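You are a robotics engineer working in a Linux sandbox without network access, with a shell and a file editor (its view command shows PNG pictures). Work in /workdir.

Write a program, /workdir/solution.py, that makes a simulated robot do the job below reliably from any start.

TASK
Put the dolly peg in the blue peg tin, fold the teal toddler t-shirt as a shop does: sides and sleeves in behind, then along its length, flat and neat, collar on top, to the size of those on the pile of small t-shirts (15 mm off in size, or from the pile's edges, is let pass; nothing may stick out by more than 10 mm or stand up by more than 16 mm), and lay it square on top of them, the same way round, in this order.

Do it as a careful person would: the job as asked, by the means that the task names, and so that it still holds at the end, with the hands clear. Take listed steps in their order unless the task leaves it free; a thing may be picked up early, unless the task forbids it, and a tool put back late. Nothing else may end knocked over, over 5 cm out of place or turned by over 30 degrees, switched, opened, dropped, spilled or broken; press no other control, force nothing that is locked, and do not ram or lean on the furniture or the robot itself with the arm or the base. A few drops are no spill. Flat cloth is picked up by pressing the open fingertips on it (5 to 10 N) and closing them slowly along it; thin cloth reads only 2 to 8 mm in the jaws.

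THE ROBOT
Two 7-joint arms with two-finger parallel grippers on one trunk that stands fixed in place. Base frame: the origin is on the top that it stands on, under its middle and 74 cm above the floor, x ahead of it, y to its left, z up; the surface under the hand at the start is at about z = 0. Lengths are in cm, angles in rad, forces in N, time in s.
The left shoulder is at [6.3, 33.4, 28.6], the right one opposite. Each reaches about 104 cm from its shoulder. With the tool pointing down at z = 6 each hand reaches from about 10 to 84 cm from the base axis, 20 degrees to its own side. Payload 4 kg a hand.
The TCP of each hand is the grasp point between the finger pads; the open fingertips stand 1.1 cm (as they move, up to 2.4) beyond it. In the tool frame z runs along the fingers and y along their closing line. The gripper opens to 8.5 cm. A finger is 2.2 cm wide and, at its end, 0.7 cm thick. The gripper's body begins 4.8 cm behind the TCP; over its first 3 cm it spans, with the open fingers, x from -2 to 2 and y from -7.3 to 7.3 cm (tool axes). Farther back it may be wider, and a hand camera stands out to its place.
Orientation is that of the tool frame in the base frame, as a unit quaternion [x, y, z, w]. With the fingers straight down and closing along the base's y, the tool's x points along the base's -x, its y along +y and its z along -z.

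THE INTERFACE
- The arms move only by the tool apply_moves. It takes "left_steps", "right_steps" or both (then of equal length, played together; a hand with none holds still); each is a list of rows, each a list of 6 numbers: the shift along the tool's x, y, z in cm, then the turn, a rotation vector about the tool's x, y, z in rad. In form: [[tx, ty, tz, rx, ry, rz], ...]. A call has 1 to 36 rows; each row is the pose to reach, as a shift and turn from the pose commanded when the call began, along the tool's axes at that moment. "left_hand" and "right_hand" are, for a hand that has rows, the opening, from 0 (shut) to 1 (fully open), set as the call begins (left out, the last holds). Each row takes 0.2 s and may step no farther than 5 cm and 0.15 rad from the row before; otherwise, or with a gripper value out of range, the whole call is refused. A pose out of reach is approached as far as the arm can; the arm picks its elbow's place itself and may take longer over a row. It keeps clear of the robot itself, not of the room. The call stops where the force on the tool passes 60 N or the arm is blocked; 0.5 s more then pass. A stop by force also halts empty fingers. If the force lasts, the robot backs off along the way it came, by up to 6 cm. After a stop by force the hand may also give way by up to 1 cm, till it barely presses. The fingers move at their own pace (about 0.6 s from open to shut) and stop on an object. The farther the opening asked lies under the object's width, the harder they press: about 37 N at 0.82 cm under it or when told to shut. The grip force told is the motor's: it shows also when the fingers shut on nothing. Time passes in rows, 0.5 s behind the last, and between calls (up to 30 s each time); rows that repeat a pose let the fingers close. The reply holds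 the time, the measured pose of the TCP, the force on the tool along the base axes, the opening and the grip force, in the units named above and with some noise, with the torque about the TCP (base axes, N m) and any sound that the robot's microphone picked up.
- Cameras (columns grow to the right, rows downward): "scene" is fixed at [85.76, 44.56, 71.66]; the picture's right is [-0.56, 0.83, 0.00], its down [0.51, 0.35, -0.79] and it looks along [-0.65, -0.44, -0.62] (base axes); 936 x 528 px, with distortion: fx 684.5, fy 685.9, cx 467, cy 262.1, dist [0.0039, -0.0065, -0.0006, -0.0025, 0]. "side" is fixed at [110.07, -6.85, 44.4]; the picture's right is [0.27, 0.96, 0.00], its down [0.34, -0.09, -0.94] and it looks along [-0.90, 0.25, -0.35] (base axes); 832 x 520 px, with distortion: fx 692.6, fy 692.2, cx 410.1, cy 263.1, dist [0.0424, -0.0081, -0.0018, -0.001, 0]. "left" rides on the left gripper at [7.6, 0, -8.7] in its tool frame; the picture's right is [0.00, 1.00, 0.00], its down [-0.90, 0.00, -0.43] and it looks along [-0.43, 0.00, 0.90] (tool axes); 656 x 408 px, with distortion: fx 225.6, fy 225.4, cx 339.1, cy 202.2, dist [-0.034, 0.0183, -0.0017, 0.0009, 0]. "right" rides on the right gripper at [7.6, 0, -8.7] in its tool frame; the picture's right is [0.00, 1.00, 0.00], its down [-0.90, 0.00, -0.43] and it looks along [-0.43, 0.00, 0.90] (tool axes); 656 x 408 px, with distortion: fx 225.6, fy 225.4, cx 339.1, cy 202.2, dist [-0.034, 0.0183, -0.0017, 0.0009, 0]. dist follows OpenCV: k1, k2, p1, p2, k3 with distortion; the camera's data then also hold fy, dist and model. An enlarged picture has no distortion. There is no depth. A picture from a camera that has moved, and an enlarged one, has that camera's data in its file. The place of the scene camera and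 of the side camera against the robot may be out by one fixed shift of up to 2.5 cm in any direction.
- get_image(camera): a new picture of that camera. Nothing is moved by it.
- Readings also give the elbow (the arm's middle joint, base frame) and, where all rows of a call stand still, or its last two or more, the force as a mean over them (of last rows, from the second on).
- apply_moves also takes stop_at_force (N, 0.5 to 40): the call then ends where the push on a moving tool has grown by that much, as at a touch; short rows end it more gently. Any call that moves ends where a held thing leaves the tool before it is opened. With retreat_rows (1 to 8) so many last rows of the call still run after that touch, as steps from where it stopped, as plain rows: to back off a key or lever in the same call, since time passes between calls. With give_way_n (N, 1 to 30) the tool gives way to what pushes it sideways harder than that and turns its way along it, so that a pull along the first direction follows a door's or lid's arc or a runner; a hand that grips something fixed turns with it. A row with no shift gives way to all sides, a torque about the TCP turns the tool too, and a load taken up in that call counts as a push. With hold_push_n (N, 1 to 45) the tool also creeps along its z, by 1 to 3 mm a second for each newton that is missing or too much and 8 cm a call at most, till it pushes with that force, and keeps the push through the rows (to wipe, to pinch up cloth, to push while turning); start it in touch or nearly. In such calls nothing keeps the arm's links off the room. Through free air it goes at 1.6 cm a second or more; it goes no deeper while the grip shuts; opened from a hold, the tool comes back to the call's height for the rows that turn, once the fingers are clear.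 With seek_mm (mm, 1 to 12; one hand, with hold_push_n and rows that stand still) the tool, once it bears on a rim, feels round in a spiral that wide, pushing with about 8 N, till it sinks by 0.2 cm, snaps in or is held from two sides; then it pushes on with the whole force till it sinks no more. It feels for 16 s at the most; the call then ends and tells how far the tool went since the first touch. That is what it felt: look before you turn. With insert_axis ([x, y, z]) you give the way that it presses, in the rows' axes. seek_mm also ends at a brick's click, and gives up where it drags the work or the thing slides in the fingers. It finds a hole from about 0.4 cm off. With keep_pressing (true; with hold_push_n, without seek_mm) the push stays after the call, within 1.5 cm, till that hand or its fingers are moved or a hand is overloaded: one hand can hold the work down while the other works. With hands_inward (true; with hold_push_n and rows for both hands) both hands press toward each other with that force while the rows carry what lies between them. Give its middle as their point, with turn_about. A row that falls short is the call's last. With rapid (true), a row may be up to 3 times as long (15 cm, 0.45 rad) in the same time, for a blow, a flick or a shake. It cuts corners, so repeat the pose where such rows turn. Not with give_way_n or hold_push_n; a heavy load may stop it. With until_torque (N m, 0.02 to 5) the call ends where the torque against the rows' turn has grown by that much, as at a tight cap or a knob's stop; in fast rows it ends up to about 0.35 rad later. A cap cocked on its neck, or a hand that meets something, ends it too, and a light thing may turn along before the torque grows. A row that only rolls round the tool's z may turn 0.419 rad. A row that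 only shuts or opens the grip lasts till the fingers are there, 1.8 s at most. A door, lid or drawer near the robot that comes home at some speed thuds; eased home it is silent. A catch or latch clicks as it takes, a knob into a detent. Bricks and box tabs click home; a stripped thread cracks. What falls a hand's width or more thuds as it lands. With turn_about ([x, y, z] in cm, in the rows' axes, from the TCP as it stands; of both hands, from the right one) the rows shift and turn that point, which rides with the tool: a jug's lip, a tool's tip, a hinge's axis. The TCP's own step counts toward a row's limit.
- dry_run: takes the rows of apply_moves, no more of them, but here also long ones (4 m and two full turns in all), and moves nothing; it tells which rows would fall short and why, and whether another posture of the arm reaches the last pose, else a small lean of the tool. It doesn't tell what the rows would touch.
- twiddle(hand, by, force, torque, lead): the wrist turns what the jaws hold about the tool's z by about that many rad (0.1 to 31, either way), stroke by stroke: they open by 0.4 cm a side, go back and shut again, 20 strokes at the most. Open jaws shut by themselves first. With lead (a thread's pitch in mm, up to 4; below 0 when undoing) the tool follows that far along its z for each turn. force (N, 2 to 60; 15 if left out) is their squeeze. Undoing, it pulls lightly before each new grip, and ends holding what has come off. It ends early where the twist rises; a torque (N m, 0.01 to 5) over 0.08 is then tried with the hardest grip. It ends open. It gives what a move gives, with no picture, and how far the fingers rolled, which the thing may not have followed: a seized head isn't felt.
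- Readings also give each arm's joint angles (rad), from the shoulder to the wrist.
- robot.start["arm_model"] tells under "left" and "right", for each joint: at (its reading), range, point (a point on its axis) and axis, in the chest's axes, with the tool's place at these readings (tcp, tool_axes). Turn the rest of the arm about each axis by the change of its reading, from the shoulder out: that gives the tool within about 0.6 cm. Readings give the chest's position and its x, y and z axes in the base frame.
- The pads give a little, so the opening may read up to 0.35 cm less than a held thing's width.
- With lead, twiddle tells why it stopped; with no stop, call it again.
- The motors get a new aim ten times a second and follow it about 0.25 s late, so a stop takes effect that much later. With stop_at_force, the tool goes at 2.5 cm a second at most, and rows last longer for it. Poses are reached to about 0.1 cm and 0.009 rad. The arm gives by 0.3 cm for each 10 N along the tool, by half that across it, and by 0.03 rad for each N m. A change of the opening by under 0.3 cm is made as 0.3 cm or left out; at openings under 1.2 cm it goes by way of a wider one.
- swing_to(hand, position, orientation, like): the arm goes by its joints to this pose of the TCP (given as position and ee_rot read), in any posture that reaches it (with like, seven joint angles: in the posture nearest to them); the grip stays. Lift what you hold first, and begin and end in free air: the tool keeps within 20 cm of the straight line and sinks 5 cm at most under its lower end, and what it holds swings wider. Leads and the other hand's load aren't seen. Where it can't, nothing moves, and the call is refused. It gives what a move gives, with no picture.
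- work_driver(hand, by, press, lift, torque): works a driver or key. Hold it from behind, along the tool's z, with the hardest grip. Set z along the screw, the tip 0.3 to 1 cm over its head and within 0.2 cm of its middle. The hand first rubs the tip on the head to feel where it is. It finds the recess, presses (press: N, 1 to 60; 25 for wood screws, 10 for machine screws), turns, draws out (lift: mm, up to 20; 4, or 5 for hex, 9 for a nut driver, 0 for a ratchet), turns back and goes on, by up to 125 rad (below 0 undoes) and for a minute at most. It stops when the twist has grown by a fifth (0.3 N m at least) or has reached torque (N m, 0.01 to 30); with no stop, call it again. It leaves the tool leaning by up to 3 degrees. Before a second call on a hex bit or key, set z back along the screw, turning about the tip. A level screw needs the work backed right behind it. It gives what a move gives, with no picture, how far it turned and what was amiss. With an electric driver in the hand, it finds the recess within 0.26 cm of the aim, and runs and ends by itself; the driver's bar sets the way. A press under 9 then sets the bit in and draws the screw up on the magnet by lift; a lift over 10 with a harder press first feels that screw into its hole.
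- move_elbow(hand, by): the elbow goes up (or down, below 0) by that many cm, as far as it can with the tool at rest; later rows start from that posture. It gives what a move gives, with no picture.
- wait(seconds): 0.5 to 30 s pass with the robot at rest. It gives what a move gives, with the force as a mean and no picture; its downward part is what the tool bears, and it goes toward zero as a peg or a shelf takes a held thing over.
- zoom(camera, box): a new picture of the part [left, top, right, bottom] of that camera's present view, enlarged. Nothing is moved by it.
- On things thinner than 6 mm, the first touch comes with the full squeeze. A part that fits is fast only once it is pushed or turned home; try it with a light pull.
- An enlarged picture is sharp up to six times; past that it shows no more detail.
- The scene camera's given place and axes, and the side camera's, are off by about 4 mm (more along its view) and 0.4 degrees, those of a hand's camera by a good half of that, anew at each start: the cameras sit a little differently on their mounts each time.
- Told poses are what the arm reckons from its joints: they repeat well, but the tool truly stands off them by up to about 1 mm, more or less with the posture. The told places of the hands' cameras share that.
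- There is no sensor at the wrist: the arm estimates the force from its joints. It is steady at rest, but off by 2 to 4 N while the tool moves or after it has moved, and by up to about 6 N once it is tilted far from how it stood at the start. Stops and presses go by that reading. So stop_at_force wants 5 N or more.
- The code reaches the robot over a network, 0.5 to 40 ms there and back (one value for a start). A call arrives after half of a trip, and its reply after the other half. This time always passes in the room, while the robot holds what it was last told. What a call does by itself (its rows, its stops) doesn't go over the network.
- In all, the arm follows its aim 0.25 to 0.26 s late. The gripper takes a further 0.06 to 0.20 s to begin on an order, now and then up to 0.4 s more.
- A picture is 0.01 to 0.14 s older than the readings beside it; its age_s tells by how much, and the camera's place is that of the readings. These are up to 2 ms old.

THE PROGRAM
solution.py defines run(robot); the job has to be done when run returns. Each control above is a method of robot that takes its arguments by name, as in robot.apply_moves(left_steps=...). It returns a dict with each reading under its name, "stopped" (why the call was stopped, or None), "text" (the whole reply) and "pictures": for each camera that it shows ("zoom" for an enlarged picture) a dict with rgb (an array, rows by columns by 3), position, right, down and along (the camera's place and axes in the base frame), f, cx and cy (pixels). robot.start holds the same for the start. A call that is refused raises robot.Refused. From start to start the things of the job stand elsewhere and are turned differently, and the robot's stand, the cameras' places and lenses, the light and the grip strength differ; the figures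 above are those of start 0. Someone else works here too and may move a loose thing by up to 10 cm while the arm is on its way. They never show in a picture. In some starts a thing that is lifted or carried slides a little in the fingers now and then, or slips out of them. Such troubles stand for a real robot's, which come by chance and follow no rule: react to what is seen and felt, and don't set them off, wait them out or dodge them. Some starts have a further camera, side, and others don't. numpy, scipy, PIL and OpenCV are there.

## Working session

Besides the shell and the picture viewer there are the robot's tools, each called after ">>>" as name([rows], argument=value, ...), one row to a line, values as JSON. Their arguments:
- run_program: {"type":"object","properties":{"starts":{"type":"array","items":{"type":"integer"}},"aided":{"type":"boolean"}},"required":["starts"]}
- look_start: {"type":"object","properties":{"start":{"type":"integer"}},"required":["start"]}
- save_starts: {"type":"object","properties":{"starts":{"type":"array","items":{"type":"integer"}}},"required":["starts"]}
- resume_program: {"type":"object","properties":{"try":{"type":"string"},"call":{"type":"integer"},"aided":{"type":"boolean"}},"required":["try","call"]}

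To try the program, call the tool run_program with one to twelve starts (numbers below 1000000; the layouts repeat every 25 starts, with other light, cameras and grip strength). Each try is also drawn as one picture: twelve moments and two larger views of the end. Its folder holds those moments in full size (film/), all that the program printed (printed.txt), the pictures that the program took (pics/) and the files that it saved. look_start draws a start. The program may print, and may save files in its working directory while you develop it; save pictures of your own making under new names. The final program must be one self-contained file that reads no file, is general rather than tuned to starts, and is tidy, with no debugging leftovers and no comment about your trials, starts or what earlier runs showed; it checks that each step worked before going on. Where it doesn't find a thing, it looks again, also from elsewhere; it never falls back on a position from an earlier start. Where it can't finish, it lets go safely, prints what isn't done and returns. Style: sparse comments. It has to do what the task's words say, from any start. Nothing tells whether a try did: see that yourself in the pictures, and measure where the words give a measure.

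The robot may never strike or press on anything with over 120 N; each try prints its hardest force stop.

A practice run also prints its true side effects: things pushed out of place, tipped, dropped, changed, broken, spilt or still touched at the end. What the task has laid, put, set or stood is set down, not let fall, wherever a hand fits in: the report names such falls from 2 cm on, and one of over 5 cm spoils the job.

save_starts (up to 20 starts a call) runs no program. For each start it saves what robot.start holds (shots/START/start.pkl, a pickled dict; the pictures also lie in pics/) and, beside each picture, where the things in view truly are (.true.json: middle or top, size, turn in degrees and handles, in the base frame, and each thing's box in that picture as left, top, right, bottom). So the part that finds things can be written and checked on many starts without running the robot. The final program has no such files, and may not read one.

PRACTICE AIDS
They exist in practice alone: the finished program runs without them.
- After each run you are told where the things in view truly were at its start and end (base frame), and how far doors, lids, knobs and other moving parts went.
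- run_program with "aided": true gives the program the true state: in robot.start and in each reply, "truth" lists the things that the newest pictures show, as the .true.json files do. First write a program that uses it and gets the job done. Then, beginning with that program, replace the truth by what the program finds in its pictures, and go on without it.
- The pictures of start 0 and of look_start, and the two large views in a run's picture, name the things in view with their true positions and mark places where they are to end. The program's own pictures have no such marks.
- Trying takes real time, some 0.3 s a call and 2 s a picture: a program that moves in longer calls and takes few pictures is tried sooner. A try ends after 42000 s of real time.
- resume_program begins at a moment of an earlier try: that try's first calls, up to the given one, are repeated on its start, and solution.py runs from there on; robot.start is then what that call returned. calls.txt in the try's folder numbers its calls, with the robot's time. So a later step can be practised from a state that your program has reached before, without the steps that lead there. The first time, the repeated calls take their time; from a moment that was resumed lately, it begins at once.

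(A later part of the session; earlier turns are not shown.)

```bash
cd /workdir; cat src/g_fold.py src/h_run.py src/z_dbg.py src/e9.py src/v1.txt
```

```text
INSET, EDGE_INSET, GRIP_X = 1.4, 1.1, 7.0
CORNERS, OUTS = np.array([HEM, CUFF]), np.array([HEM_OUT, CUFF_OUT])
KITE = np.array([(2, 1), (9, -22), (9, -36), (3, -46), (-3, -46), (-9, -36), (-9, -22), (-2, 1)])
BOTH = np.array([-1, 1])
FIRST_LOSS, ROCK, WIPE, LEAN, PERP, FOLD_INSET = 2.0, 0.0, 0.0, 0.0, False, 1.4
SIDE_LOSS, END_LOSS, STACK_LOSS = 0.5, 1.0, 1.8
EDGE_YAW = math.pi / 2
SLACK = 1.3


def hold_tips(tips):
    return Hold(np.array([tip.point - INSET * tip.out for tip in tips]), np.array([heading(tip.out) for tip in tips]))


def hold_end(points, angle, end):
    """The hold at two points on the rim of the head (1) or foot (-1) of something headed that way."""
    return Hold(points - end * EDGE_INSET * along(angle), angle + EDGE_YAW)


def side_crease(side, offset):
    return Crease(math.pi * (side < 0), offset)


class ShirtWork:
    """Spreads, folds and stacks the shirt, with a look at it before each move."""

    def __init__(self, worker, shots):
        self.worker, self.room, self.planner = worker, worker.room, worker.planner
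        self.catalogue, self.chance = Catalogue(), np.random.default_rng(1)
        seen = [mask for mask in (find_shirt(worker.view(shot, TABLE, 1.0)) for shot in shots) if mask is not None]
        self.place = TABLE.middle(max(seen, key=np.sum)) if seen else STATIONS[2]
        self.pile = worker.locate("pile", find_pile)[0]
        self.width, self.length = self.pile.size + 0.5
        self.stage, self.angle = "heap", 0.0

    def run(self):
        for _ in range(45):
            cloth = self.see()
            block = cloth.block(self.angle)
            if self.stage == "stacked" and self.is_block(block, self.length) and self.is_square(block):
                return
            if self.stage in ("packet", "stacked") and self.is_block(block, self.length):
                self.stack(cloth, block)
            elif self.stage in ("strip", "packet") and self.is_block(block, np.ptp(PATTERN[:, 1])):
                self.fold_length(cloth, block)
            else:
                self.open_or_fold(cloth)
        raise Trouble("the t-shirt would not lie neatly folded on the pile")

    def see(self):
        places = [self.place] + list(STATIONS)
        for tries in range(7):
            if not places:
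                break
            over = places.pop(0)
            shot = self.worker.look(over)
            self.room.follow(self.worker.view(shot, TABLE, 3.2))
            z = {"heap": 1.0, "packet": 1.0, "stacked": Room.LOW + 0.8}.get(self.stage, 0.5)
            mask = find_shirt(self.worker.view(shot, TABLE, z))
            if mask is None:
                continue
            centre, radius = cv2.minEnclosingCircle(TABLE.outline(mask).astype(np.float32))
            self.place = np.array(centre)
            if norm(self.place - over) + radius > 29 and tries < 4:
                places.insert(0, self.place)
                continue
            view = self.worker.closeup(shot, self.place, radius + 3, z)
            if (mask := find_shirt(view)) is not None:
                return Cloth(view, mask)
        raise Trouble("the t-shirt is not found")

    def is_block(self, block, length):
        return max(np.abs(block.size - (self.width, length)).max(), block.ragged) < SLACK

    def is_square(self, block):
        corners = self.pile.frame.local(block.frame.place(rectangle(block.size)))
        return np.abs(corners - rectangle(self.pile.size + 0.5)).max() < SLACK

    def move(self, stage, keys, costs, frames, middle, wipe=0.0):
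        """Makes one of the moves; frames and middle tell where each would leave the shirt. False if there is no way."""
        route, done = self.worker.handle(self.planner.routes(path(leaving(keys)), costs), wipe)
        if done:
            self.stage = stage
            self.angle = float(np.ravel(frames.angle)[route.index])
            self.place = frames.place([middle]).reshape(-1, 2)[route.index]
        return route is not None

    def open_or_fold(self, cloth):
        lie = cloth.lie(self.catalogue)
        if lie.misfit < 1.2 and cloth.area > 620:
            if self.stage in ("side", "strip") and self.is_half_folded(cloth, lie) and self.fold_side(cloth, lie):
                return
            if self.spread(cloth, lie):
                return
        tips = cloth.tips()
        if self.stage == "kite" and tips:
            ends = [max(tips, key=lambda tip: tip.merit + 0.4 * end * dot(tip.point, along(self.angle))) for end in BOTH]
            span = norm(ends[0].point - ends[1].point)
            if span > 39.5 and self.hang(ends, span - 2 * INSET + 0.5):
                return
            tips = ends[:1] + tips
        else:
            trail = -along(self.angle) * (0.08 if self.stage in ("hung", "cuffs") else 0)
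            tips.sort(key=lambda tip: self.chance.normal(0, 0.25) - tip.merit - dot(tip.point, trail))
        if not any(self.take_tip(tip) for tip in tips):
            raise Trouble("no corner of the t-shirt is in reach")

    def take_tip(self, tip):
        """Hangs the shirt from one corner and lays it out, so that its tail is the corner farthest from that."""
        frames, costs = self.planner.placements([(KITE, 1), (rectangle((6, DRAG)) - (0, 46 + DRAG / 2), 0.3)])
        costs += self.planner.least_strain(pinching(Hold(frames.place([(0, 0), (0, -42)]), frames.angle)))
        return self.move("kite", laying(hold_tips([tip]), frames.centre, along(frames.angle), 46), costs, frames, (0, -21))

    def hang(self, tips, span, stage="hung"):
        """Hangs the shirt from two far corners and lays it out, which leaves one crease between them."""
        half = span / 2
        outline = np.array([(half + 1, 1), (half, -6), (15, -12), (14, -28), (-14, -28), (-15, -12), (-half, -6), (-half - 1, 1)])
        frames, costs = self.planner.placements([(outline, 1), (rectangle((26, DRAG)) - (0, 28 + DRAG / 2), 0.2)], 5)
        for side in BOTH:
            later = Hold(frames.place([(side * half, 0), (side * 13, -27)]), frames.angle + [math.pi / 2, side * math.pi / 4])
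            costs += self.planner.least_strain(pinching(later)) / 2
        frames, costs = Frame(*(np.r_[a, a] for a in frames)), np.r_[costs, costs]
        order = np.repeat(BOTH, len(costs) // 2)[:, None, None]
        ends = frames.place(order * np.array([(-half, 0), (half, 0)]))
        return self.move(stage, laying(hold_tips(tips), ends, along(frames.angle), 29), costs, frames, (0, -10))

    def corner(self, cloth, lie, point, out):
        place = lie.place(point)
        return cloth.tip(unit(place - lie.place(point - 2 * out)), place, 4)

    def side_tips(self, cloth, lie, side):
        return [self.corner(cloth, lie, point, out) for point, out in zip(CORNERS * (side, 1), OUTS * (side, 1))]

    def span(self, lie, tips):
        """How far apart the hands may go without straining any layer that they hold."""
        a, b = (lie.under(point) for point in hold_tips(tips).points)
        return norm(a[:, None] - b).min()

    def spread(self, cloth, lie):
        """Hangs the shirt from two free corners that have its crease fall open."""
        tips = {side: self.side_tips(cloth, lie, side) for side in BOTH}
        miss = {side: np.array([norm(tip.point - lie.place(p)) for tip, p in zip(tips[side], CORNERS * (side, 1))]) for side in BOTH}
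        cover = {side: np.array([lie.covered(p) for p in CORNERS * (side, 1)]) for side in BOTH}
        creased = lie.crease is not NO_CREASE
        fall = along(lie.crease.angle)
        log('        corners miss', miss, 'cover', cover, 'creased', creased)  # DEV
        sides = [side for side in BOTH if cover[side][0] < -1 and cover[side][1] < 1 and miss[side][0] < 3.5]
        sides.sort(key=lambda side: miss[side].sum() - sum(tip.merit for tip in tips[side]))
        for side in sides:
            if not creased or dot(fall, (-0.96 * side, 0.27)) > 0.6:
                if self.take_side(cloth, lie, side, tips[side], miss[side].max() < 2 and lie.misfit < 0.7):
                    return True
        if all(cover[side][0] < -1 and miss[side][0] < 3.5 for side in BOTH) and (not creased or fall[1] > -0.3):
            if self.take_hem(lie, [tips[side][0] for side in BOTH]):
                return True
        if ROCK and self.stage == "hung":  # DEV
            for side in sides:  # DEV
                if self.take_side(cloth, lie, side, tips[side], False, ROCK):  # DEV
                    return True  # DEV
        cuffs = [tips[side][1] for side in BOTH]
        if max(cover[side][1] for side in BOTH) < 2 and self.stage != "cuffs":
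            return self.hang(cuffs, self.span(lie, cuffs), "cuffs")
        return False

    def take_hem(self, lie, tips):
        """Hangs the shirt from its hem and lays it out."""
        frames, costs = self.planner.placements([(np.clip(PATTERN, -HEM[0] * np.array([1, 9]), HEM[0] * np.array([1, 9])), 1), (PATTERN, 0.3)], 5)
        costs += np.min([self.planner.least_strain(pinching(self.side_hold(frames, side))) for side in BOTH], 0)
        frames, costs = Frame(*(np.r_[a, a] for a in frames)), np.r_[costs, costs]
        order = np.repeat(BOTH, len(costs) // 2)[:, None, None]
        half = self.span(lie, tips) / 2
        ends = frames.place(order * np.array([(-half, 0), (half, 0)]) + (0, HEM[1] + 1))
        return self.move("open", laying(hold_tips(tips), ends, -along(frames.angle), 39), costs, frames, (0, 0))

    def side_hold(self, frames, side):
        return Hold(frames.place((CORNERS - INSET * OUTS) * (side, 1)), heading(frames.way(OUTS * (side, 1))))

    def take_side(self, cloth, lie, side, tips, fold, rock=0.0):
        """Hangs the shirt from a hem corner and a cuff, lays it face down, and folds that side in if it is a clean hold."""
        lead = -side if cloth.print_area > 12 else side
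        body = np.minimum(PATTERN, (self.width / 2, 99))
        spare = [np.maximum(PATTERN, (self.width / 2, -99)), np.array([(-18, 3), (-23, 4), (-27, 11), (-22, 10)])]
        frames, costs = self.planner.placements([(body * (lead, 1), 1)] + [(o * (lead, 1), 0.15) for o in spare], 6)
        held = (CORNERS - INSET * OUTS) * (lead, 1)
        way = frames.way(lead * unit(left_of(held[:1] - held[1:])))
        if not fold:
            held[1] = held[0] + unit(held[1] - held[0]) * self.span(lie, tips)
            keys = laying(hold_tips(tips), frames.place(held), way, 42, 0.5, rock)
            return self.move("open", keys, costs + self.planner.least_strain(pinching(self.side_hold(frames, -lead))), frames, (0, 0))
        keys = laying(hold_tips(tips), frames.place(held), way, 42, 1.0)
        ends = side_crease(lead, self.width / 2).mirrored(held) + (lead * FIRST_LOSS, 0)
        return self.move("side", folding(keys, frames.place(ends), 1.2), costs + self.foresee(frames, -lead), frames, (-4 * lead, 0))

    def foresee(self, frames, side):
        """The strain of the moves that are left once the shirt lies half folded in the frames."""
        held = (CORNERS - INSET * OUTS) * (side, 1)
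        hold = self.side_hold(frames, side)
        hem, collar = (frames.place([(-GRIP_X, y), (GRIP_X, y)]) for y in (HEM[1], 18))
        moves = [folding(pinching(hold), frames.place(side_crease(side, self.width / 2).mirrored(held)), 1.2)[1::3],
                 folding(pinching(hold_end(hem, frames.angle, -1)), collar, 2.0)[1::3],
                 self.onto_pile(hold_end(collar, frames.angle, 1), 17, self.length, True)[1::2]]
        return sum(self.planner.least_strain(keys) for keys in moves)

    def is_half_folded(self, cloth, lie):
        return (lie.misfit < 0.5 and cloth.print_area < 8 and abs(math.sin(lie.crease.angle)) < 0.08
                and abs(lie.crease.offset - self.width / 2) < 1.6)

    def fold_side(self, cloth, lie):
        side = -int(np.sign(math.cos(lie.crease.angle)))
        tips = self.side_tips(cloth, lie, side)
        hold = Hold(np.array([tip.point - FOLD_INSET * tip.out for tip in tips]), np.array([heading(tip.out) for tip in tips]) + PERP * math.pi / 2)
        crease = Crease(lie.crease.angle + math.pi, self.width - lie.crease.offset + SIDE_LOSS / 2)
        ends = lie.frame.place(crease.mirrored(lie.frame.local(hold.points)))
        return self.move("strip", folding(pinching(hold, lie.frame.way((-side * LEAN, 0))), ends, 1.4), 0.0, lie.frame, (0, 0), WIPE)

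    def fold_length(self, cloth, block):
        """Folds the hem up to the shoulders."""
        frame = block.frame
        hold = hold_end(np.array([cloth.rim(frame, side * GRIP_X, -1) for side in BOTH]), frame.angle, -1)
        crease = Crease(math.pi / 2, block.size[1] / 2 - self.length - END_LOSS / 2)
        ends = frame.place(crease.mirrored(frame.local(hold.points)))
        if not self.move("packet", folding(pinching(hold, along(frame.angle) * LEAN), ends, 2.0), 0.0, frame, (0, self.length / 2), WIPE):
            self.stage = "heap"

    def onto_pile(self, hold, depth, length, turn_over):
        """The keys for a packet that reaches depth beyond the hold."""
        across = GRIP_X * (-BOTH if turn_over else BOTH)
        ends = self.pile.frame.place(np.c_[across, np.full(2, depth - length / 2 - STACK_LOSS)])
        return stacking(hold, ends, along(self.pile.frame.angle), depth - STACK_LOSS, Room.LOW)

    def stack(self, cloth, block):
        if self.stage == "packet":
            self.pile = self.worker.locate("pile", find_pile)[0]
        frame = block.frame
        rims = np.array([cloth.rim(frame, side * GRIP_X, 1) for side in BOTH])
        level = frame.local(rims)[:, 1].min()
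        hold = hold_end(frame.place(np.c_[GRIP_X * BOTH, [level, level]]), frame.angle, 1)
        keys = self.onto_pile(hold, level - EDGE_INSET + block.size[1] / 2, block.size[1], cloth.print_area < 8)
        if not self.move("stacked", keys, 0.0, self.pile.frame, (0, 0)):
            raise Trouble("there is no way to carry the folded t-shirt to the pile")


def run(robot):
    worker = Worker(robot)
    undone = ["the peg is not in the tin", "the t-shirt is not neatly folded on the pile"]
    try:
        shots = worker.survey()
        PegWork(worker).run(shots)
        del undone[0]
        ShirtWork(worker, shots).run()
        print("The peg is in the tin and the t-shirt lies folded on the pile.")
    except (Trouble, robot.Refused) as trouble:
        worker.give_up()
        print(f"Not finished ({trouble}): {'; '.join(undone)}.")
import time,os,re,pickle
T0=time.time()
def dev_model():
    return pickle.load(open('/workdir/shots/0/start.pkl','rb'))
def log(*a):
    with open('log.txt','a') as f: print(*a,file=f)
def startno():
    m=re.search(r'start(\d+)',os.getcwd()); return int(m.group(1)) if m else -1
def tru(b):
    return {t['name']:t for t in b.last.get('truth') or []}
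def tee(b):
    return tru(b).get('teal toddler t-shirt')
def show(b,tag):
    L=b.last; t=tee(b)
    s=f"[{time.time()-T0:5.0f}r {L['time']:5.1f}s] {tag} {'STOP ' if L['stopped'] else ''}"
    for h in SIDES:
        s+=f" | {h[0]} {[round(v,1) for v in L[h+'_position']]} w{L[h+'_width']} g{L[h+'_gripper_force']} F{L[h+'_ft_force']}"
    if t: s+=f"\n        tee {t['own_corners']} neck {t['neck']} top {t['top_z']} open {t['lies_open']}".replace(', ',',')
    extra=[l for l in L['text'].split('\n') if not re.match(r'(time|left_|right_|chest|left joints|right joints)',l)]
    extra=[l[:200] for l in extra if 'as much as was asked' not in l]
    if extra: s+='\n        '+' / '.join(extra)
    log(s)
def snap(b,*cams):
    for c in cams or ('scene','side'):
        try: b.picture(c)
        except b.robot.Refused: pass
def keep(name,obj):
    pickle.dump(obj,open(name+'.pkl','wb'))
VARIANTS={}
LIMIT=(11,5400)
def fm(a,n=1): return np.round(np.asarray(a,float),n).tolist()
def instrument():
    G=globals(); G.update(VARIANTS.get(startno(),{})); log('variant',VARIANTS.get(startno()))
    S={'top':0,'ops':0}
    go,swing,can=Bot.go,Bot.swing,Bot.can
    def go2(self,paths,*a,**k):
        ok=go(self,paths,*a,**k)
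        if not ok: show(self,'   GO CUT')
        return ok
    def swing2(self,s,q):
        ok=swing(self,s,q)
        if not ok or self.last['time']>25: log('   swing',s,fm(q),ok)
        return ok
    def can2(self,paths):
        ok=can(self,paths)
        if not ok: log('   CANNOT',self.verdict[:400].replace('\n',' / '),{s:fm(p[-1]) for s,p in paths.items()})
        return ok
    Bot.go,Bot.swing,Bot.can=go2,swing2,can2
    pinch,carry,let_go,handle=Worker.pinch,Worker.carry,Worker.let_go,Worker.handle
    def pinch2(self,poses):
        ok=pinch(self,poses); show(self.bot,f' pinch {ok} '+str({s:fm(q,2) for s,q in poses.items()}))
        log('        joints',[self.bot.last[s+'_joint angles'] for s in SIDES]); return ok
    def carry2(self,paths):
        if S.get('stage') in ('stacked','side'):
            n=len(next(iter(paths.values()))); k=n-(2 if S['stage']=='stacked' else 6)
            if S['stage']=='stacked':
                self.bot.go({s:p[:n-4] for s,p in paths.items()}); snap(self.bot); paths={s:p[n-4:] for s,p in paths.items()}
        ok=carry(self,paths); snap(self.bot); show(self.bot,f' carry {ok} '+str({s:fm(p[-1],2) for s,p in paths.items()})); return ok
    Worker.pinch,Worker.carry=pinch2,carry2
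    see,move,lie=ShirtWork.see,ShirtWork.move,Cloth.lie
    def lie2(self,c):
        if not hasattr(self,'_lie'): self._lie=lie(self,c)
        return self._lie
    Cloth.lie=lie2
    def see2(self):
        c=see(self); S['top']+=1; b=c.block(self.angle); g=c.grid; im=np.clip(c.view.rgb,0,255).astype(np.uint8)[...,::-1].copy()
        show(self.worker.bot,f'SEE {S["top"]} {self.stage}')
        msg=f'        area {c.area:.0f} print {c.print_area:.0f} block {fm(b.frame.centre)} {math.degrees(b.frame.angle):.1f} size {fm(b.size)} ragged {b.ragged:.1f}'
        t=tee(self.worker.bot)
        if t: msg+=f' | true centre {t.get("centre")} size {t.get("size")} yaw {t.get("yaw")}'
        px=lambda p:np.round(g.cells(p)[...,::-1]).astype(np.int32)
        raw=im.copy()
        if self.stage not in('packet','stacked'):
            l=c.lie(self.catalogue); msg+=f'\n        lie {fm(l.frame.centre)} {math.degrees(l.frame.angle):.0f} crease {math.degrees(wrap(l.crease.angle)):.1f} {l.crease.offset:.1f} misfit {l.misfit:.2f}'
            if l.misfit<1.5:
                for p in px(l.place(dense(PATTERN,1.0))): cv2.circle(im,tuple(map(int,p)),1,(0,0,255),-1)
        if self.stage=='stacked':
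            msg+=f'\n        corners vs pile {fm(self.pile.frame.local(b.frame.place(rectangle(b.size)))-rectangle(self.pile.size+0.5))}'
            cv2.polylines(im,[px(self.pile.frame.place(rectangle(self.pile.size)))],True,(0,255,255),1)
        log(msg)
        cv2.imwrite(f'top{S["top"]}_{self.stage}.jpg',im,[1,92])
        keep(f'view{S["top"]}',dict(rgb=raw,corner=g.corner,scale=g.scale,mask=np.packbits(c.mask),shape=g.shape,truth=self.worker.bot.last.get('truth'),colours=self.worker.colours,colour=c.view.table_is,stage=self.stage,angle=self.angle))
        return c
    def move2(self,stage,*a):
        if S['ops']>=LIMIT[0] or time.time()-T0>LIMIT[1]: raise Trouble('dev limit')
        S['stage']=stage; self.planner.tried.clear(); t=time.time()
        log(f'MOVE {stage}'); ok=move(self,stage,*a); S['ops']+=ok
        if not ok: log('   NO ROUTE',sorted(round(float(f.max()),1) for f,_ in self.planner.tried)[:4])
        else: log(f'   -> {self.stage} angle {math.degrees(self.angle):.0f} place {fm(self.place)} took {time.time()-t:.0f}r')
        return ok
    ShirtWork.see,ShirtWork.move=see2,move2
    pmove,pin,loc=PegWork.move,PegWork.in_tin,Worker.locate
    def pmove2(self,peg):
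        log('peg seen',fm(peg.centre),round(math.degrees(peg.angle)),'true',tru(self.bot).get('dolly peg')); ok=pmove(self,peg); show(self.bot,f'peg move {ok}'); return ok
    def pin2(self):
        ok=pin(self); log('in tin',ok); return ok
    def loc2(self,name,finder):
        r=loc(self,name,finder); t=tru(self.bot).get({'tin':'blue peg tin','pile':'folded red t-shirt'}[name]) or {}
        log(f'{name} {fm(r[0].frame.centre,2)} {math.degrees(r[0].frame.angle):.1f} {fm(r[0].size)} true {t.get("centre")} {t.get("yaw")} {t.get("size")}'); return r
    PegWork.move,PegWork.in_tin,Worker.locate=pmove2,pin2,loc2
run0=run
def run(robot):
    instrument()
    try: run0(robot)
    except Exception:
        import traceback; log(traceback.format_exc()); print('CRASH')
    log('end',round(time.time()-T0))
SLACK=3.5; LIMIT=(12,5400)
def is_half_folded(self,cloth,lie): return lie.misfit<0.7 and cloth.print_area<8 and abs(math.sin(lie.crease.angle))<0.15 and abs(lie.crease.offset-self.width/2)<2.4
ShirtWork.is_half_folded=is_half_folded
_L=[327,334,337,347,349,352,359,362,374,377,384,387]
for i,n in enumerate(_L):
    VARIANTS[n]=dict(ROCK=[0,0,0,0,0.3,0,0,0,0.3,0.45,0,0.45][i],EDGE_YAW=[math.pi/2,0][i%2],PERP=i%2==0,FOLD_INSET=[0.6,1.2][i%2],PITCH=[0.55,0.85][i//2%2],ARCH=[0.45,0.3,0.7][i//4],
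        LEAN=[0,0.4,0.4,0][i//2%4],WIPE=[4,0][(i//2+i//4)%2],FIRST_LOSS=[1,2,3][i%3],SIDE_LOSS=[1,2,3][i%3],STACK_PITCH=[0.85,0.6,0.3][(i//2)%3])
```

```bash
cd /workdir; cat dev/seq.sh dev/tops.py dev/pick.py dev/crop.py dev/ld.py; sh dev/seq.sh 015; ls runs/015_start377 runs/015_start377/pics | head -150 | tr '\n' ' '
```

```text
cd /workdir; for d in $(ls -d runs/$1_start* | sort -t t -k3 -n); do echo -n "${d##*start}: "; grep -E "^MOVE|NO ROUTE|pinch False|carry False|^end|Error" $d/log.txt | sed -E 's/.*pinch False.*/(p!)/; s/.*carry False.*/(c!)/; s/MOVE //; s/ +NO ROUTE.*/NR/' | tr '\n' ' '; tail -1 $d/printed.txt | cut -c1-60; done
import sys,glob,cv2,numpy as np,re
run=sys.argv[1]; lo,hi=int(sys.argv[2]),int(sys.argv[3]); w=int(sys.argv[4]) if len(sys.argv)>4 else 260
dirs=sorted(glob.glob(f'/workdir/runs/{run}_start*'),key=lambda d:int(d.split('start')[1]))
if len(sys.argv)>5: dirs=[d for d in dirs if d.split('start')[1] in sys.argv[5].split(',')]
rows=[]
for d in dirs:
    fs={int(re.search(r'top(\d+)',f).group(1)):f for f in glob.glob(d+'/top*.jpg')}; r=[]
    for i in range(lo,hi+1):
        j=i if i>0 else max(fs,default=0)+i
        im=cv2.resize(cv2.imread(fs[j]),(w,w),interpolation=cv2.INTER_AREA) if j in fs else np.zeros((w,w,3),np.uint8)
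        if j in fs:
            t=d.split('start')[1]+' '+fs[j].split('/top')[1][:-4]
            cv2.putText(im,t,(3,w-6),0,.45,(0,0,0),3); cv2.putText(im,t,(3,w-6),0,.45,(0,255,255),1)
        r.append(im)
    rows.append(np.hstack(r))
k=max(1,2000//rows[0].shape[1])
while len(rows)%k: rows.append(rows[0]*0)
cv2.imwrite('/workdir/v/s.jpg',np.vstack([np.hstack(rows[i:i+k]) for i in range(0,len(rows),k)]),[1,88])
import sys,glob,cv2,numpy as np,re
# pick.py RUN width cols  start:n,start:n,... | stage
run=sys.argv[1]; w=int(sys.argv[2]); k=int(sys.argv[3]); fs=[]
for a in sys.argv[4].split(','):
    if ':' in a:
        s,n=a.split(':'); fs+=glob.glob(f'/workdir/runs/{run}_start{s}/top{n}_*.jpg')
    else: fs+=sorted(glob.glob(f'/workdir/runs/{run}_start*/top*_{a}.jpg'),key=lambda f:[int(x) for x in re.findall(r'\d+',f)])
ims=[]
for f in fs:
    im=cv2.resize(cv2.imread(f),(w,w),interpolation=cv2.INTER_AREA); t=re.search(r'start(\d+)',f).group(1)+' '+f.split('/top')[1][:-4]
    cv2.putText(im,t,(3,w-6),0,.5,(0,0,0),3); cv2.putText(im,t,(3,w-6),0,.5,(0,255,255),1); ims.append(im)
while len(ims)%k: ims.append(ims[0]*0)
cv2.imwrite('/workdir/v/s.jpg',np.vstack([np.hstack(ims[i:i+k]) for i in range(0,len(ims),k)]),[1,90])
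exec(open('/workdir/dev/ld.py').read())
import json
# crop.py width cols run:start:pic:x:y:z:radius ...
w,k=int(sys.argv[1]),int(sys.argv[2]); ims=[]
for a in sys.argv[3:]:
    run,s,n,x,y,z,r=a.split(':'); f=glob.glob(f'/workdir/runs/{run}_start{s}/pics/{int(n):03d}_*.png')[0]; j=json.load(open(f[:-4]+'.json')); im=cv2.imread(f)
    p={q:np.array(v) if isinstance(v,list) else v for q,v in j.items()}; P=np.array([float(x),float(y),float(z)]); uv=project(p,P); R=float(r)*p['f']/norm(P-p['position'])
    M=np.array([[w/2/R,0,w/2-uv[0]*w/2/R],[0,w/2/R,w*.35-uv[1]*w/2/R]]); im=cv2.warpAffine(im,M,(w,int(w*.7)),flags=cv2.INTER_CUBIC); cv2.putText(im,f'{s} {n}',(3,14),0,.5,(0,255,255),1); ims.append(im)
while len(ims)%k: ims.append(ims[0]*0)
cv2.imwrite('/workdir/v/s.jpg',np.vstack([np.hstack(ims[i:i+k]) for i in range(0,len(ims),k)]),[1,90])
import sys,os,pickle,time,glob,re; sys.path.insert(0,'/workdir'); sys.path.insert(0,'/workdir/dev')
exec(''.join(open(f).read() for f in sorted(glob.glob('/workdir/src/[a-y]_*.py'))))
np.set_printoptions(precision=2,suppress=True,linewidth=170)
KINDS=[f'arm{i}' for i in range(5,18)]+[f'body{i}' for i in range(7,18)]+[f'own{i}' for i in range(10,18)]+[f'room{i}' for i in range(10,18)]+['reach','twist']
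def kind(j): return 'cross' if j==0 else 'LR'[(j-1)//42]+':'+KINDS[(j-1)%42]
def load(run,s,n):
    d=pickle.load(open(f'/workdir/runs/{run}_start{s}/view{n}.pkl','rb'))
    g=Grid((0,0),1,d['scale']); g.corner=d['corner']; g.shape=d['shape']
    v=View.__new__(View); v.grid=g; v.rgb=d['rgb'][...,::-1].astype(np.float32); v.seen=v.rgb.sum(-1)>0
    t=d.get('colour') or min(d['colours'].values(),key=lambda c:c[2]); soft=cv2.GaussianBlur(v.rgb,(0,0),1.0); u,w=tints(soft)
    v.u,v.v,v.light=u-t[0],w-t[1],soft[...,1]/t[2]; v.clipped=soft[...,0]>247
    m=np.unpackbits(d['mask'])[:g.shape[0]*g.shape[1]].reshape(g.shape)>0
    c=Cloth(v,m); c.d=d; c.tee=([x for x in d['truth'] or [] if x['name'].startswith('teal')]+[None])[0]; return c
327: kite hung cuffs open cuffs open NR kite NR kite hung cuffs open cuffs NR kite hung open end 2946 Not finished (dev limit): the t-shirt is not neatly folded o
334: kite hung cuffs open open kite hung cuffs open NR kite hung cuffs open end 3077 Not finished (dev limit): the t-shirt is not neatly folded o
337: kite hung cuffs open side strip packet NR open side strip NR side kite hung open end 3091 Not finished (dev limit): the t-shirt is not neatly folded o
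347: kite hung cuffs open cuffs open kite hung open open cuffs open end 3013 Not finished (dev limit): the t-shirt is not neatly folded o
349: kite hung cuffs open open cuffs open open cuffs open open cuffs end 2968 Not finished (dev limit): the t-shirt is not neatly folded o
352: kite hung cuffs open kite hung kite hung cuffs open kite hung end 2875 Not finished (dev limit): the t-shirt is not neatly folded o
359: kite hung cuffs open (p!) open kite hung open cuffs open cuffs open end 2748 Not finished (dev limit): the t-shirt is not neatly folded o
362: kite hung cuffs open open side kite hung open open cuffs open end 2940 Not finished (dev limit): the t-shirt is not neatly folded o
374: kite hung cuffs open kite hung open open cuffs open kite hung end 2861 Not finished (dev limit): the t-shirt is not neatly folded o
377: kite hung cuffs open open side strip packet stacked kite hung kite end 3175 Not finished (dev limit): the t-shirt is not neatly folded o
384: kite hung cuffs open cuffs open kite hung cuffs (p!) cuffs kite hung end 2797 Not finished (dev limit): the t-shirt is not neatly folded o
387: kite hung cuffs kite kite hung open (c!) cuffs open side strip packet end 2907 Not finished (dev limit): the t-shirt is not neatly folded o
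runs/015_start377: calls.txt film film.png log.txt pics printed.txt solution.py top10_stacked.jpg top11_kite.jpg top12_hung.jpg top13_kite.jpg top1_heap.jpg top2_kite.jpg top3_hung.jpg top4_cuffs.jpg top5_open.jpg top6_open.jpg top7_side.jpg top8_strip.jpg top9_packet.jpg view1.pkl view10.pkl view11.pkl view12.pkl view13.pkl view2.pkl view3.pkl view4.pkl view5.pkl view6.pkl view7.pkl view8.pkl view9.pkl  runs/015_start377/pics: 000_left.json 000_left.png 000_right.json 000_right.png 000_scene.json 000_scene.png 000_side.json 000_side.png 005_left.json 005_left.png 006_right.json 006_right.png 009_left.json 009_left.png 013_right.json 013_right.png 014_zoom.json 014_zoom.png 018_right.json 018_right.png 019_zoom.json 019_zoom.png 024_right.json 024_right.png 030_right.json 030_right.png 039_right.json 039_right.png 040_zoom.json 040_zoom.png 044_left.json 044_left.png 045_zoom.json 045_zoom.png 049_right.json 049_right.png 050_zoom.json 050_zoom.png 064_scene.json 064_scene.png 065_side.json 065_side.png 071_right.json 071_right.png 072_zoom.json 072_zoom.png 083_scene.json 083_scene.png 084_side.json 084_side.png 090_left.json 090_left.png 091_zoom.json 091_zoom.png 101_scene.json 101_scene.png 102_side.json 102_side.png 107_left.json 107_left.png 108_zoom.json 108_zoom.png 118_scene.json 118_scene.png 119_side.json 119_side.png 124_left.json 124_left.png 125_zoom.json 125_zoom.png 138_scene.json 138_scene.png 139_side.json 139_side.png 144_left.json 144_left.png 145_zoom.json 145_zoom.png 157_scene.json 157_scene.png 158_side.json 158_side.png 163_right.json 163_right.png 164_zoom.json 164_zoom.png 173_scene.json 173_scene.png 174_side.json 174_side.png 181_left.json 181_left.png 182_zoom.json 182_zoom.png 191_scene.json 191_scene.png 192_side.json 192_side.png 199_left.json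 199_left.png 200_zoom.json 200_zoom.png 203_left.json 203_left.png 204_zoom.json 204_zoom.png 213_scene.json 213_scene.png 214_side.json 214_side.png 216_scene.json 216_scene.png 217_side.json 217_side.png 
```

```bash
cd /workdir; cat runs/015_start377/log.txt | cut -c1-330
```

```text
variant {'ROCK': 0.45, 'EDGE_YAW': 0, 'PERP': False, 'FOLD_INSET': 1.2, 'PITCH': 0.55, 'ARCH': 0.7, 'LEAN': 0, 'WIPE': 4, 'FIRST_LOSS': 1, 'SIDE_LOSS': 1, 'STACK_PITCH': 0.6}
tin [59.07, -25.09] 107.8 [8.1, 15.1] true None None None
peg seen [44.9, -16.9] 248 true None
[   84r  51.4s]    GO CUT STOP  | l [46.0, 50.9, 28.3] w8.52 g0.1 F[-1.2, -1.2, 0.8] | r [59.2, -25.4, 3.1] w1.41 g22.1 F[0.9, -0.6, 0.0]
[   86r  53.4s] peg move True  | l [46.1, 50.9, 28.3] w8.52 g0.0 F[-1.1, -1.2, 0.9] | r [59.2, -25.4, 12.2] w2.61 g0.0 F[-0.1, 1.2, 0.1]
tin [59.09, -25.09] 107.7 [8.1, 15.1] true None None None
in tin True
pile [21.31, -17.81] 0.0 [17.1, 19.1] true None None None
[  107r  69.3s] SEE 1 heap  | l [46.1, 50.9, 28.4] w8.52 g0.0 F[-0.4, -0.4, 1.7] | r [33.0, -5.5, 48.2] w8.52 g0.0 F[0.1, 0.5, -1.2]
        area 274 print 0 block [39.5, -0.5] -18.2 size [16.7, 19.8] ragged 2.0
        lie [24.2, -0.2] 285 crease 17.6 1.4 misfit 3.41
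MOVE kite
[  263r  91.7s]  pinch True {'left': [27.97, -4.91, 0.05, 0.61, -0.0, -0.01]}  | l [27.9, -5.0, 2.7] w0.48 g11.2 F[-1.4, -0.3, 4.5] | r [46.1, -51.0, 28.4] w8.52 g0.1 F[-0.4, -0.6, 1.2]
        joints [[0.689, 0.794, -0.538, 1.873, 0.648, 0.648, 0.906], [-0.278, 0.335, 0.209, 1.529, -0.073, 1.286, 0.073]]
[  462r 101.4s]  carry True {'left': [45.0, -23.0, 0.5, 1.83, 0.01, -0.0]}  | l [45.0, -23.1, 3.1] w0.45 g10.2 F[-2.5, -0.1, 1.4] | r [46.1, -51.0, 28.4] w8.52 g0.1 F[-0.3, -0.3, 1.6]
   -> kite angle 285 place [39.6, -2.7] took 401r
[  516r 109.9s] SEE 2 kite  | l [46.1, 50.9, 28.4] w3.03 g0.1 F[-0.9, 0.8, 0.4] | r [35.1, -6.8, 48.2] w8.52 g0.1 F[-1.6, -0.8, -0.2]
        area 397 print 0 block [40.7, -5.5] 293.6 size [10.6, 38.9] ragged 3.4
        lie [29.2, -9.6] 215 crease 79.7 0.2 misfit 2.14
MOVE hung
[  690r 124.3s]  pinch True {'left': [35.06, 13.89, 0.05, 1.15, 0.0, 0.0], 'right': [44.67, -23.35, 0.05, 4.89, 0.0, 0.0]}  | l [35.0, 13.6, 2.7] w0.36 g12.8 F[-1.7, -0.6, 4.7] | r [44.6, -23.3, 2.6] w0.33 g34.6 F[-2.1, -2.2, 4.3]
        joints [[0.182, 0.696, -0.557, 2.164, 0.791, 0.492, 0.642], [0.112, 0.675, -0.182, 2.011, 0.237, 0.478, 1.283]]
[  852r 131.7s]  carry True {'left': [56.0, 21.67, 0.5, 0.63, 0.0, 0.0], 'right': [46.0, -15.67, 0.5, 4.38, 0.0, 0.0]}  | l [56.0, 21.4, 2.9] w0.36 g13.5 F[-1.0, -1.4, 1.2] | r [45.9, -15.7, 3.0] w0.33 g34.8 F[0.1, -1.0, 2.9]
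   -> hung angle 345 place [41.3, 5.6] took 364r
[  885r 139.6s] SEE 3 hung  | l [36.6, 9.2, 48.2] w8.52 g0.1 F[-1.4, -0.8, 1.2] | r [46.1, -51.1, 28.4] w3.03 g0.1 F[0.0, 0.6, 0.2]
        area 853 print 64 block [42.7, 4.4] 360.6 size [23.0, 29.9] ragged 11.0
        lie [44.8, 2.2] 129 crease -51.8 7.3 misfit 0.74
        corners miss {np.int64(-1): array([3.75266992, 0.28806109]), np.int64(1): array([9.71815843, 1.75423494])} cover {np.int64(-1): array([ -2.52280046, -16.91330763]), np.int64(1): array([ 9.44600779, -2.31099679])} creased True
MOVE cuffs
[ 1010r 154.3s]  pinch True {'right': [22.34, -3.63, 0.05, 3.66, 0.0, 0.0], 'left': [56.11, 21.83, 0.05, 0.66, 0.0, 0.0]}  | l [56.2, 21.5, 2.6] w0.45 g9.1 F[-1.1, -1.9, 5.9] | r [22.3, -3.7, 2.6] w0.27 g35.0 F[-0.2, -0.3, 2.2]
        joints [[-0.047, 0.878, -0.447, 1.595, 0.487, 0.775, 1.874], [0.841, 0.623, -0.298, 2.217, 0.504, 0.367, -1.038]]
[ 1122r 161.9s]  carry True {'right': [45.53, -17.43, 0.5, 4.33, 0.0, 0.0], 'left': [56.47, 23.43, 0.5, 1.32, 0.0, 0.0]}  | l [56.5, 23.3, 3.0] w0.45 g8.8 F[-1.9, -1.7, 2.3] | r [45.5, -17.5, 2.9] w0.27 g34.6 F[1.6, 0.0, -0.1]
   -> cuffs angle 345 place [41.3, 5.6] took 251r
[ 1141r 168.7s] SEE 4 cuffs  | l [36.6, 9.2, 48.3] w8.52 g0.1 F[-1.6, -1.2, 1.4] | r [46.1, -51.0, 28.5] w3.0 g0.0 F[-0.7, -0.1, 0.0]
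        area 879 print 0 block [38.1, 6.3] 344.4 size [29.3, 27.7] ragged 8.6
        lie [42.3, 5.1] 344 crease 90.5 9.0 misfit 0.24
        corners miss {np.int64(-1): array([0.39018086, 1.27579012]), np.int64(1): array([0.90969402, 0.3780991 ])} cover {np.int64(-1): array([-19.28750741,  -1.07547717]), np.int64(1): array([-19.24497046,  -0.75972335])} creased True
MOVE open
[ 1173r 182.1s]  pinch True {'left': [28.9, 22.4, 0.05, 2.09, -0.01, 0.01], 'right': [22.2, -2.47, 0.05, 3.65, 0.0, 0.0]}  | l [28.9, 22.2, 2.6] w0.15 g35.0 F[-1.5, -1.2, 5.9] | r [22.1, -2.5, 2.6] w0.27 g35.1 F[0.3, 2.2, 3.9]
        joints [[0.365, 0.541, -0.098, 2.47, 0.36, 0.152, 0.244], [0.923, 0.618, -0.206, 2.192, 0.326, 0.354, -0.89]]
[ 1252r 189.7s]  carry True {'left': [62.48, 1.73, 0.5, 1.57, -0.0, 0.0], 'right': [44.27, -16.48, 0.5, 3.12, 0.0, 0.0]}  | l [62.4, 1.5, 3.0] w0.15 g34.3 F[-1.5, 0.4, 1.9] | r [44.2, -16.5, 3.0] w0.27 g35.1 F[-0.8, 0.0, 2.4]
   -> open angle 135 place [41.0, 5.0] took 132r
[ 1278r 196.2s] SEE 5 open  | l [36.3, 8.8, 48.2] w8.52 g0.1 F[0.2, 1.0, 1.6] | r [46.1, -51.0, 28.4] w3.0 g0.0 F[0.0, -0.5, 1.1]
        area 991 print 68 block [41.5, 4.6] 131.6 size [26.7, 37.1] ragged 4.8
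        lie [40.3, 2.8] 142 crease 174.1 11.5 misfit 0.78
        corners miss {np.int64(-1): array([0.65749763, 9.90886287]), np.int64(1): array([0.73753555, 0.26798246])} cover {np.int64(-1): array([-0.05635927, 10.84095299]), np.int64(1): array([-26.2442906 , -21.50197497])} creased True
MOVE open
[ 1370r 216.9s]  pinch True {'right': [62.04, 2.05, 0.05, 6.27, 0.02, 0.0], 'left': [45.52, 25.38, 0.05, 4.26, 0.0, 0.0]}  | l [45.6, 25.2, 2.6] w0.36 g34.7 F[-1.1, -0.2, 3.4] | r [61.9, 2.1, 2.7] w0.33 g11.8 F[1.4, 0.7, 2.9]
        joints [[0.335, 0.672, 0.208, 2.009, -0.286, 0.489, -1.033], [0.305, 1.201, -0.728, 0.941, 0.742, 1.194, 2.203]]
[ 1500r 228.9s]  carry True {'right': [21.58, 24.58, 0.5, 4.09, -0.01, 0.03], 'left': [50.17, 24.8, 0.5, 2.08, 0.05, -0.01]}  | l [50.2, 24.5, 3.1] w0.33 g34.5 F[-1.7, -1.5, 4.2] | r [21.5, 24.4, 3.0] w0.24 g9.4 F[0.5, -0.3, 2.3]
   -> open angle 345 place [35.0, 7.0] took 252r
[ 1536r 239.1s] SEE 6 open  | l [30.5, 10.9, 48.2] w8.52 g0.1 F[-1.4, -0.7, 0.4] | r [46.0, -51.0, 28.5] w3.03 g0.1 F[0.5, -0.2, 1.2]
        area 1153 print 0 block [37.8, 9.1] 347.7 size [29.7, 36.2] ragged 6.9
        lie [36.1, 9.6] 350 crease -166.4 16.1 misfit 0.24
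        corners miss {np.int64(-1): array([3.90263504, 3.9400067 ]), np.int64(1): array([0.17486155, 0.23890244])} cover {np.int64(-1): array([1.21987975, 1.80382943]), np.int64(1): array([-24.38915416, -38.34395184])} creased True
MOVE side
   swing right [46.0, -51.0, 26.0, 2.7, 0.0, 0.0] True
[ 1621r 264.3s]  pinch True {'right': [16.44, -0.48, 0.05, 3.77, 0.0, 0.0], 'left': [41.93, -12.58, 0.05, 1.6, 0.0, -0.0]}  | l [41.9, -12.8, 2.7] w0.39 g12.0 F[-1.4, -0.8, 2.6] | r [16.2, -0.6, 2.6] w0.36 g7.4 F[-1.5, -1.1, 2.4]
        joints [[0.731, 0.965, -0.332, 1.321, 0.342, 0.906, 0.4], [0.958, 0.648, -0.408, 2.197, 0.632, 0.408, -1.246]]
[ 1761r 276.7s]  carry True {'right': [54.47, -14.59, 1.2, 5.78, 0.49, 0.11], 'left': [40.16, 9.77, 1.2, 3.61, 0.53, 0.14]}  | l [39.0, 9.2, 3.5] w0.39 g12.3 F[-0.9, 0.8, 2.6] | r [53.2, -14.8, 3.4] w0.36 g7.8 F[0.4, 0.1, 0.1]
   -> side angle 105 place [41.1, -0.0] took 253r
[ 1796r 284.4s] SEE 7 side  | l [46.0, 51.0, 28.3] w3.0 g0.1 F[-0.9, -0.5, 1.1] | r [36.8, -4.2, 48.2] w8.52 g0.1 F[1.8, 0.4, -1.1]
        area 855 print 0 block [40.2, 0.5] 117.7 size [22.4, 37.1] ragged 5.4
        lie [44.4, 1.1] 107 crease -0.6 7.2 misfit 0.43
MOVE strip
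[ 1891r 297.6s]  pinch True {'right': [37.47, -17.37, 0.05, 4.33, 0.0, 0.0], 'left': [20.67, 4.37, 0.05, 3.18, 0.0, 0.0]}  | l [20.7, 4.2, 2.6] w0.33 g12.0 F[-1.2, -0.7, 3.5] | r [37.4, -17.4, 2.7] w0.45 g11.0 F[-0.7, 0.2, 5.1]
        joints [[1.117, 0.583, 0.028, 2.265, -0.054, 0.29, -1.08], [0.719, 0.627, 0.363, 2.187, -0.555, 0.419, 1.283]]
[ 1927r 300.1s]  carry True {'right': [39.35, -16.81, 1.4, 4.33, -0.53, -0.16], 'left': [41.51, 10.58, 1.4, 3.18, -0.53, -0.16]}  | l [42.8, 10.7, 3.7] w0.33 g12.4 F[-2.7, -0.5, 4.8] | r [40.4, -16.5, 3.5] w0.39 g9.8 F[-1.5, 0.4, 0.8]
   -> strip angle 107 place [44.4, 1.1] took 181r
[ 1984r 309.4s] SEE 8 strip  | l [39.8, 4.8, 48.3] w8.52 g0.1 F[-3.8, 0.8, 1.9] | r [46.0, -51.1, 28.5] w3.0 g0.1 F[0.2, -0.1, -0.4]
        area 569 print 0 block [46.1, 1.9] 98.7 size [15.3, 38.0] ragged 1.6
        lie [52.8, 2.2] 277 crease -176.5 0.9 misfit 1.05
MOVE packet
[ 2092r 327.5s]  pinch True {'right': [41.71, -15.81, 0.05, 4.86, -0.0, 0.01], 'left': [55.82, -15.47, 0.05, 4.86, 0.03, -0.18]}  | l [55.8, -15.4, 3.1] w0.39 g34.5 F[-3.3, -0.8, 7.6] | r [41.7, -15.8, 2.7] w0.36 g10.0 F[0.7, -1.0, 3.5]
        joints [[0.789, 1.086, 0.183, 0.977, -0.347, 0.969, -2.251], [0.651, 0.668, 0.297, 2.039, -0.41, 0.489, 1.672]]
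[ 2134r 330.4s]  carry True {'right': [36.94, 15.32, 2.0, 4.86, 0.12, -0.48], 'left': [50.5, 19.23, 2.0, 4.86, 0.08, -0.54]}  | l [50.3, 20.2, 4.1] w0.36 g34.9 F[-4.4, -1.8, 6.9] | r [36.4, 16.5, 4.3] w0.36 g10.3 F[0.9, -1.4, -0.8]
   -> packet angle 99 place [44.6, 11.6] took 217r
[ 2207r 342.1s] SEE 9 packet  | l [39.3, 14.4, 48.3] w8.52 g0.0 F[-1.2, 0.7, 0.6] | r [46.0, -51.0, 28.4] w3.03 g0.0 F[0.3, -0.3, -0.1]
        area 301 print 0 block [43.9, 14.5] 101.8 size [17.2, 20.1] ragged 0.6
pile [21.28, -17.8] -0.8 [17.3, 19.1] true None None None
MOVE stacked
[ 2284r 359.5s]  pinch True {'right': [35.45, 20.52, 0.05, 1.78, -0.0, 0.0], 'left': [49.15, 23.38, 0.05, 1.78, 0.0, -0.0]}  | l [49.2, 23.1, 3.0] w0.45 g35.1 F[-1.1, 0.8, 12.3] | r [35.3, 20.5, 2.8] w0.24 g34.9 F[1.8, 0.0, 3.3]
        joints [[-0.099, 0.775, -0.475, 1.857, 0.555, 0.634, 0.651], [1.527, 1.215, 1.112, 1.218, -1.066, 1.299, -1.822]]
[ 2403r 366.5s]    GO CUT  | l [10.7, -10.2, 24.6] w0.36 g34.8 F[-1.0, -0.5, 3.7] | r [10.4, -24.3, 23.9] w0.24 g34.3 F[1.8, -0.1, 0.1]
        left hand out of reach, approached as far as the arm can: row 22 (row 22: the arm would meet the other arm; short by 0.9 cm and 0.017 rad)
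[ 2446r 368.7s]  carry True {'right': [27.01, -24.88, 5.8, 3.13, -0.6, 0.01], 'left': [27.21, -10.88, 5.8, 3.13, -0.6, 0.01]}  | l [28.6, -10.9, 7.8] w0.36 g34.4 F[-1.3, -1.7, 2.9] | r [28.4, -24.9, 7.8] w0.24 g35.2 F[1.3, -1.8, 1.6]
   -> stacked angle -1 place [21.3, -17.8] took 271r
[ 2486r 377.8s] SEE 10 stacked  | l [19.7, -11.9, 48.2] w8.52 g0.0 F[0.3, -0.4, 2.2] | r [46.0, -51.0, 28.7] w3.03 g0.0 F[-0.4, 0.6, -1.4]
        area 335 print 0 block [22.4, -14.4] -40.4 size [13.1, 27.3] ragged 2.7
        corners vs pile [[9.1, 6.0], [1.5, -2.4], [-15.9, -3.9], [-8.2, 4.5]]
MOVE kite
   swing left [46.0, 51.0, 26.0, 3.6, 0.0, 0.0] True
[ 2598r 400.4s]  pinch True {'left': [19.62, -1.94, 0.05, 1.57, 0.0, -0.01]}  | l [19.7, -2.0, 2.8] w0.36 g12.6 F[-1.3, -0.2, 9.9] | r [46.0, -51.0, 28.7] w3.03 g0.0 F[-0.5, 0.6, -1.4]
        joints [[0.813, 0.714, -0.541, 2.091, 0.742, 0.522, -0.337], [0.286, 0.463, 1.084, 1.555, -0.414, 1.37, 0.415]]
[ 2721r 410.4s]  carry True {'left': [61.0, -5.0, 0.5, -0.26, -0.0, -0.0]}  | l [61.1, -5.0, 2.9] w0.36 g12.3 F[0.1, 0.5, 3.9] | r [46.0, -51.0, 28.7] w3.03 g0.1 F[-0.7, 0.3, -1.4]
   -> kite angle 345 place [40.7, 0.4] took 255r
[ 2747r 418.6s] SEE 11 kite  | l [36.4, 4.5, 48.1] w8.52 g0.0 F[-1.5, -1.0, -0.6] | r [46.0, -51.0, 28.7] w3.03 g0.0 F[-0.7, 0.3, -1.3]
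        area 437 print 0 block [44.2, 0.3] 339.8 size [12.3, 37.5] ragged 2.9
        lie [45.2, 8.4] 168 crease -0.8 0.3 misfit 2.19
MOVE hung
[ 2847r 436.5s]  pinch True {'left': [26.27, 9.17, 0.05, 2.69, 0.0, 0.0], 'right': [60.26, -6.21, 0.05, 6.01, 0.01, -0.0]}  | l [26.3, 9.2, 2.6] w0.24 g14.4 F[-0.2, 0.1, 5.6] | r [60.3, -6.3, 2.7] w0.45 g34.5 F[-0.5, 0.6, 3.1]
        joints [[0.834, 0.578, -0.037, 2.293, 0.075, 0.272, -0.485], [0.527, 0.974, 0.136, 1.234, -0.127, 0.932, 2.489]]
[ 2940r 444.0s]  carry True {'left': [59.89, 19.25, 0.5, 1.28, 0.0, 0.0], 'right': [50.11, -17.25, 0.5, 4.6, 0.0, -0.0]}  | l [59.8, 19.2, 2.8] w0.24 g13.7 F[0.3, 1.6, 1.9] | r [50.2, -17.3, 3.0] w0.39 g35.5 F[-0.9, -0.8, -0.4]
   -> hung angle 345 place [45.3, 3.6] took 209r
[ 2965r 454.6s] SEE 12 hung  | l [49.3, 4.5, 48.1] w8.52 g0.0 F[-1.2, -0.2, 1.4] | r [46.0, -51.0, 28.7] w3.0 g0.2 F[0.8, -1.1, -0.3]
        area 538 print 0 block [48.0, 2.2] 349.7 size [26.4, 17.5] ragged 7.5
        lie [57.9, 1.4] 288 crease 143.8 -0.6 misfit 1.74
MOVE kite
[ 3046r 470.1s]  pinch True {'left': [37.64, 3.44, 0.05, 2.53, 0.02, -0.01]}  | l [37.6, 3.5, 2.6] w0.36 g9.7 F[-0.3, 0.5, 5.2] | r [46.0, -51.0, 28.7] w3.0 g0.0 F[0.9, -1.0, -0.5]
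        joints [[1.183, 0.777, 0.648, 1.939, -0.754, 0.661, 0.545], [-0.098, 0.337, 0.456, 1.543, -0.152, 1.29, 0.154]]
[ 3158r 481.1s]  carry True {'left': [45.0, -23.0, 0.5, 4.97, 0.0, 0.0]}  | l [45.0, -23.0, 2.9] w0.33 g8.6 F[-2.8, 0.2, 2.3] | r [46.0, -51.0, 28.7] w3.0 g0.1 F[1.1, -0.9, -0.5]
   -> kite angle 285 place [39.6, -2.7] took 202r
[ 3175r 488.8s] SEE 13 kite  | l [45.9, 51.0, 28.4] w3.0 g0.0 F[-2.5, -1.0, 1.0] | r [35.0, -6.6, 48.2] w8.52 g0.0 F[-1.2, -0.1, 0.0]
        area 486 print 32 block [39.7, -2.9] 289.6 size [12.4, 43.6] ragged 2.6
        lie [28.0, -3.9] 180 crease 97.0 -0.4 misfit 1.75
end 3175
```

View /workdir/start0/pics/000_scene.png

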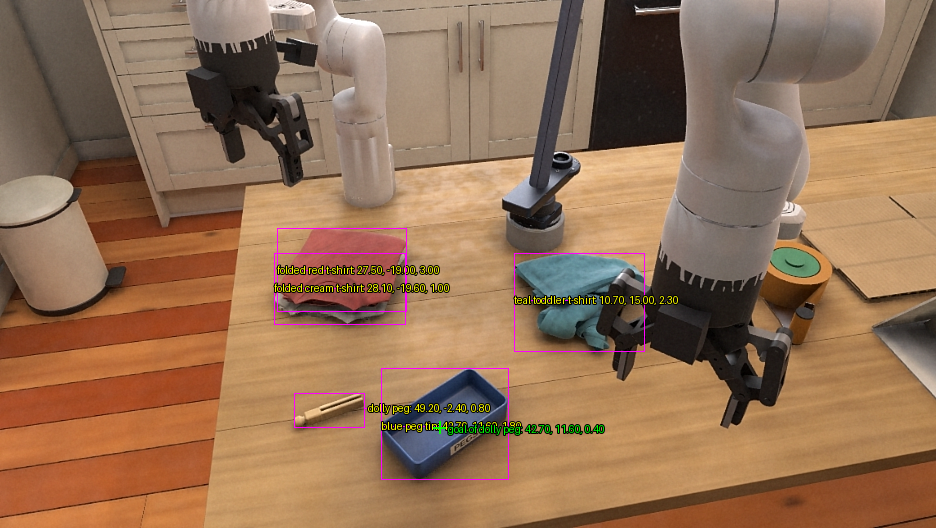

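```bash
cd /workdir; python3 dev/pick.py 015 480 4 377:3,377:4,377:5,377:6,377:7,377:8,377:9,377:10,337:5,337:6,337:7,337:8
```

```text
(no output)
```

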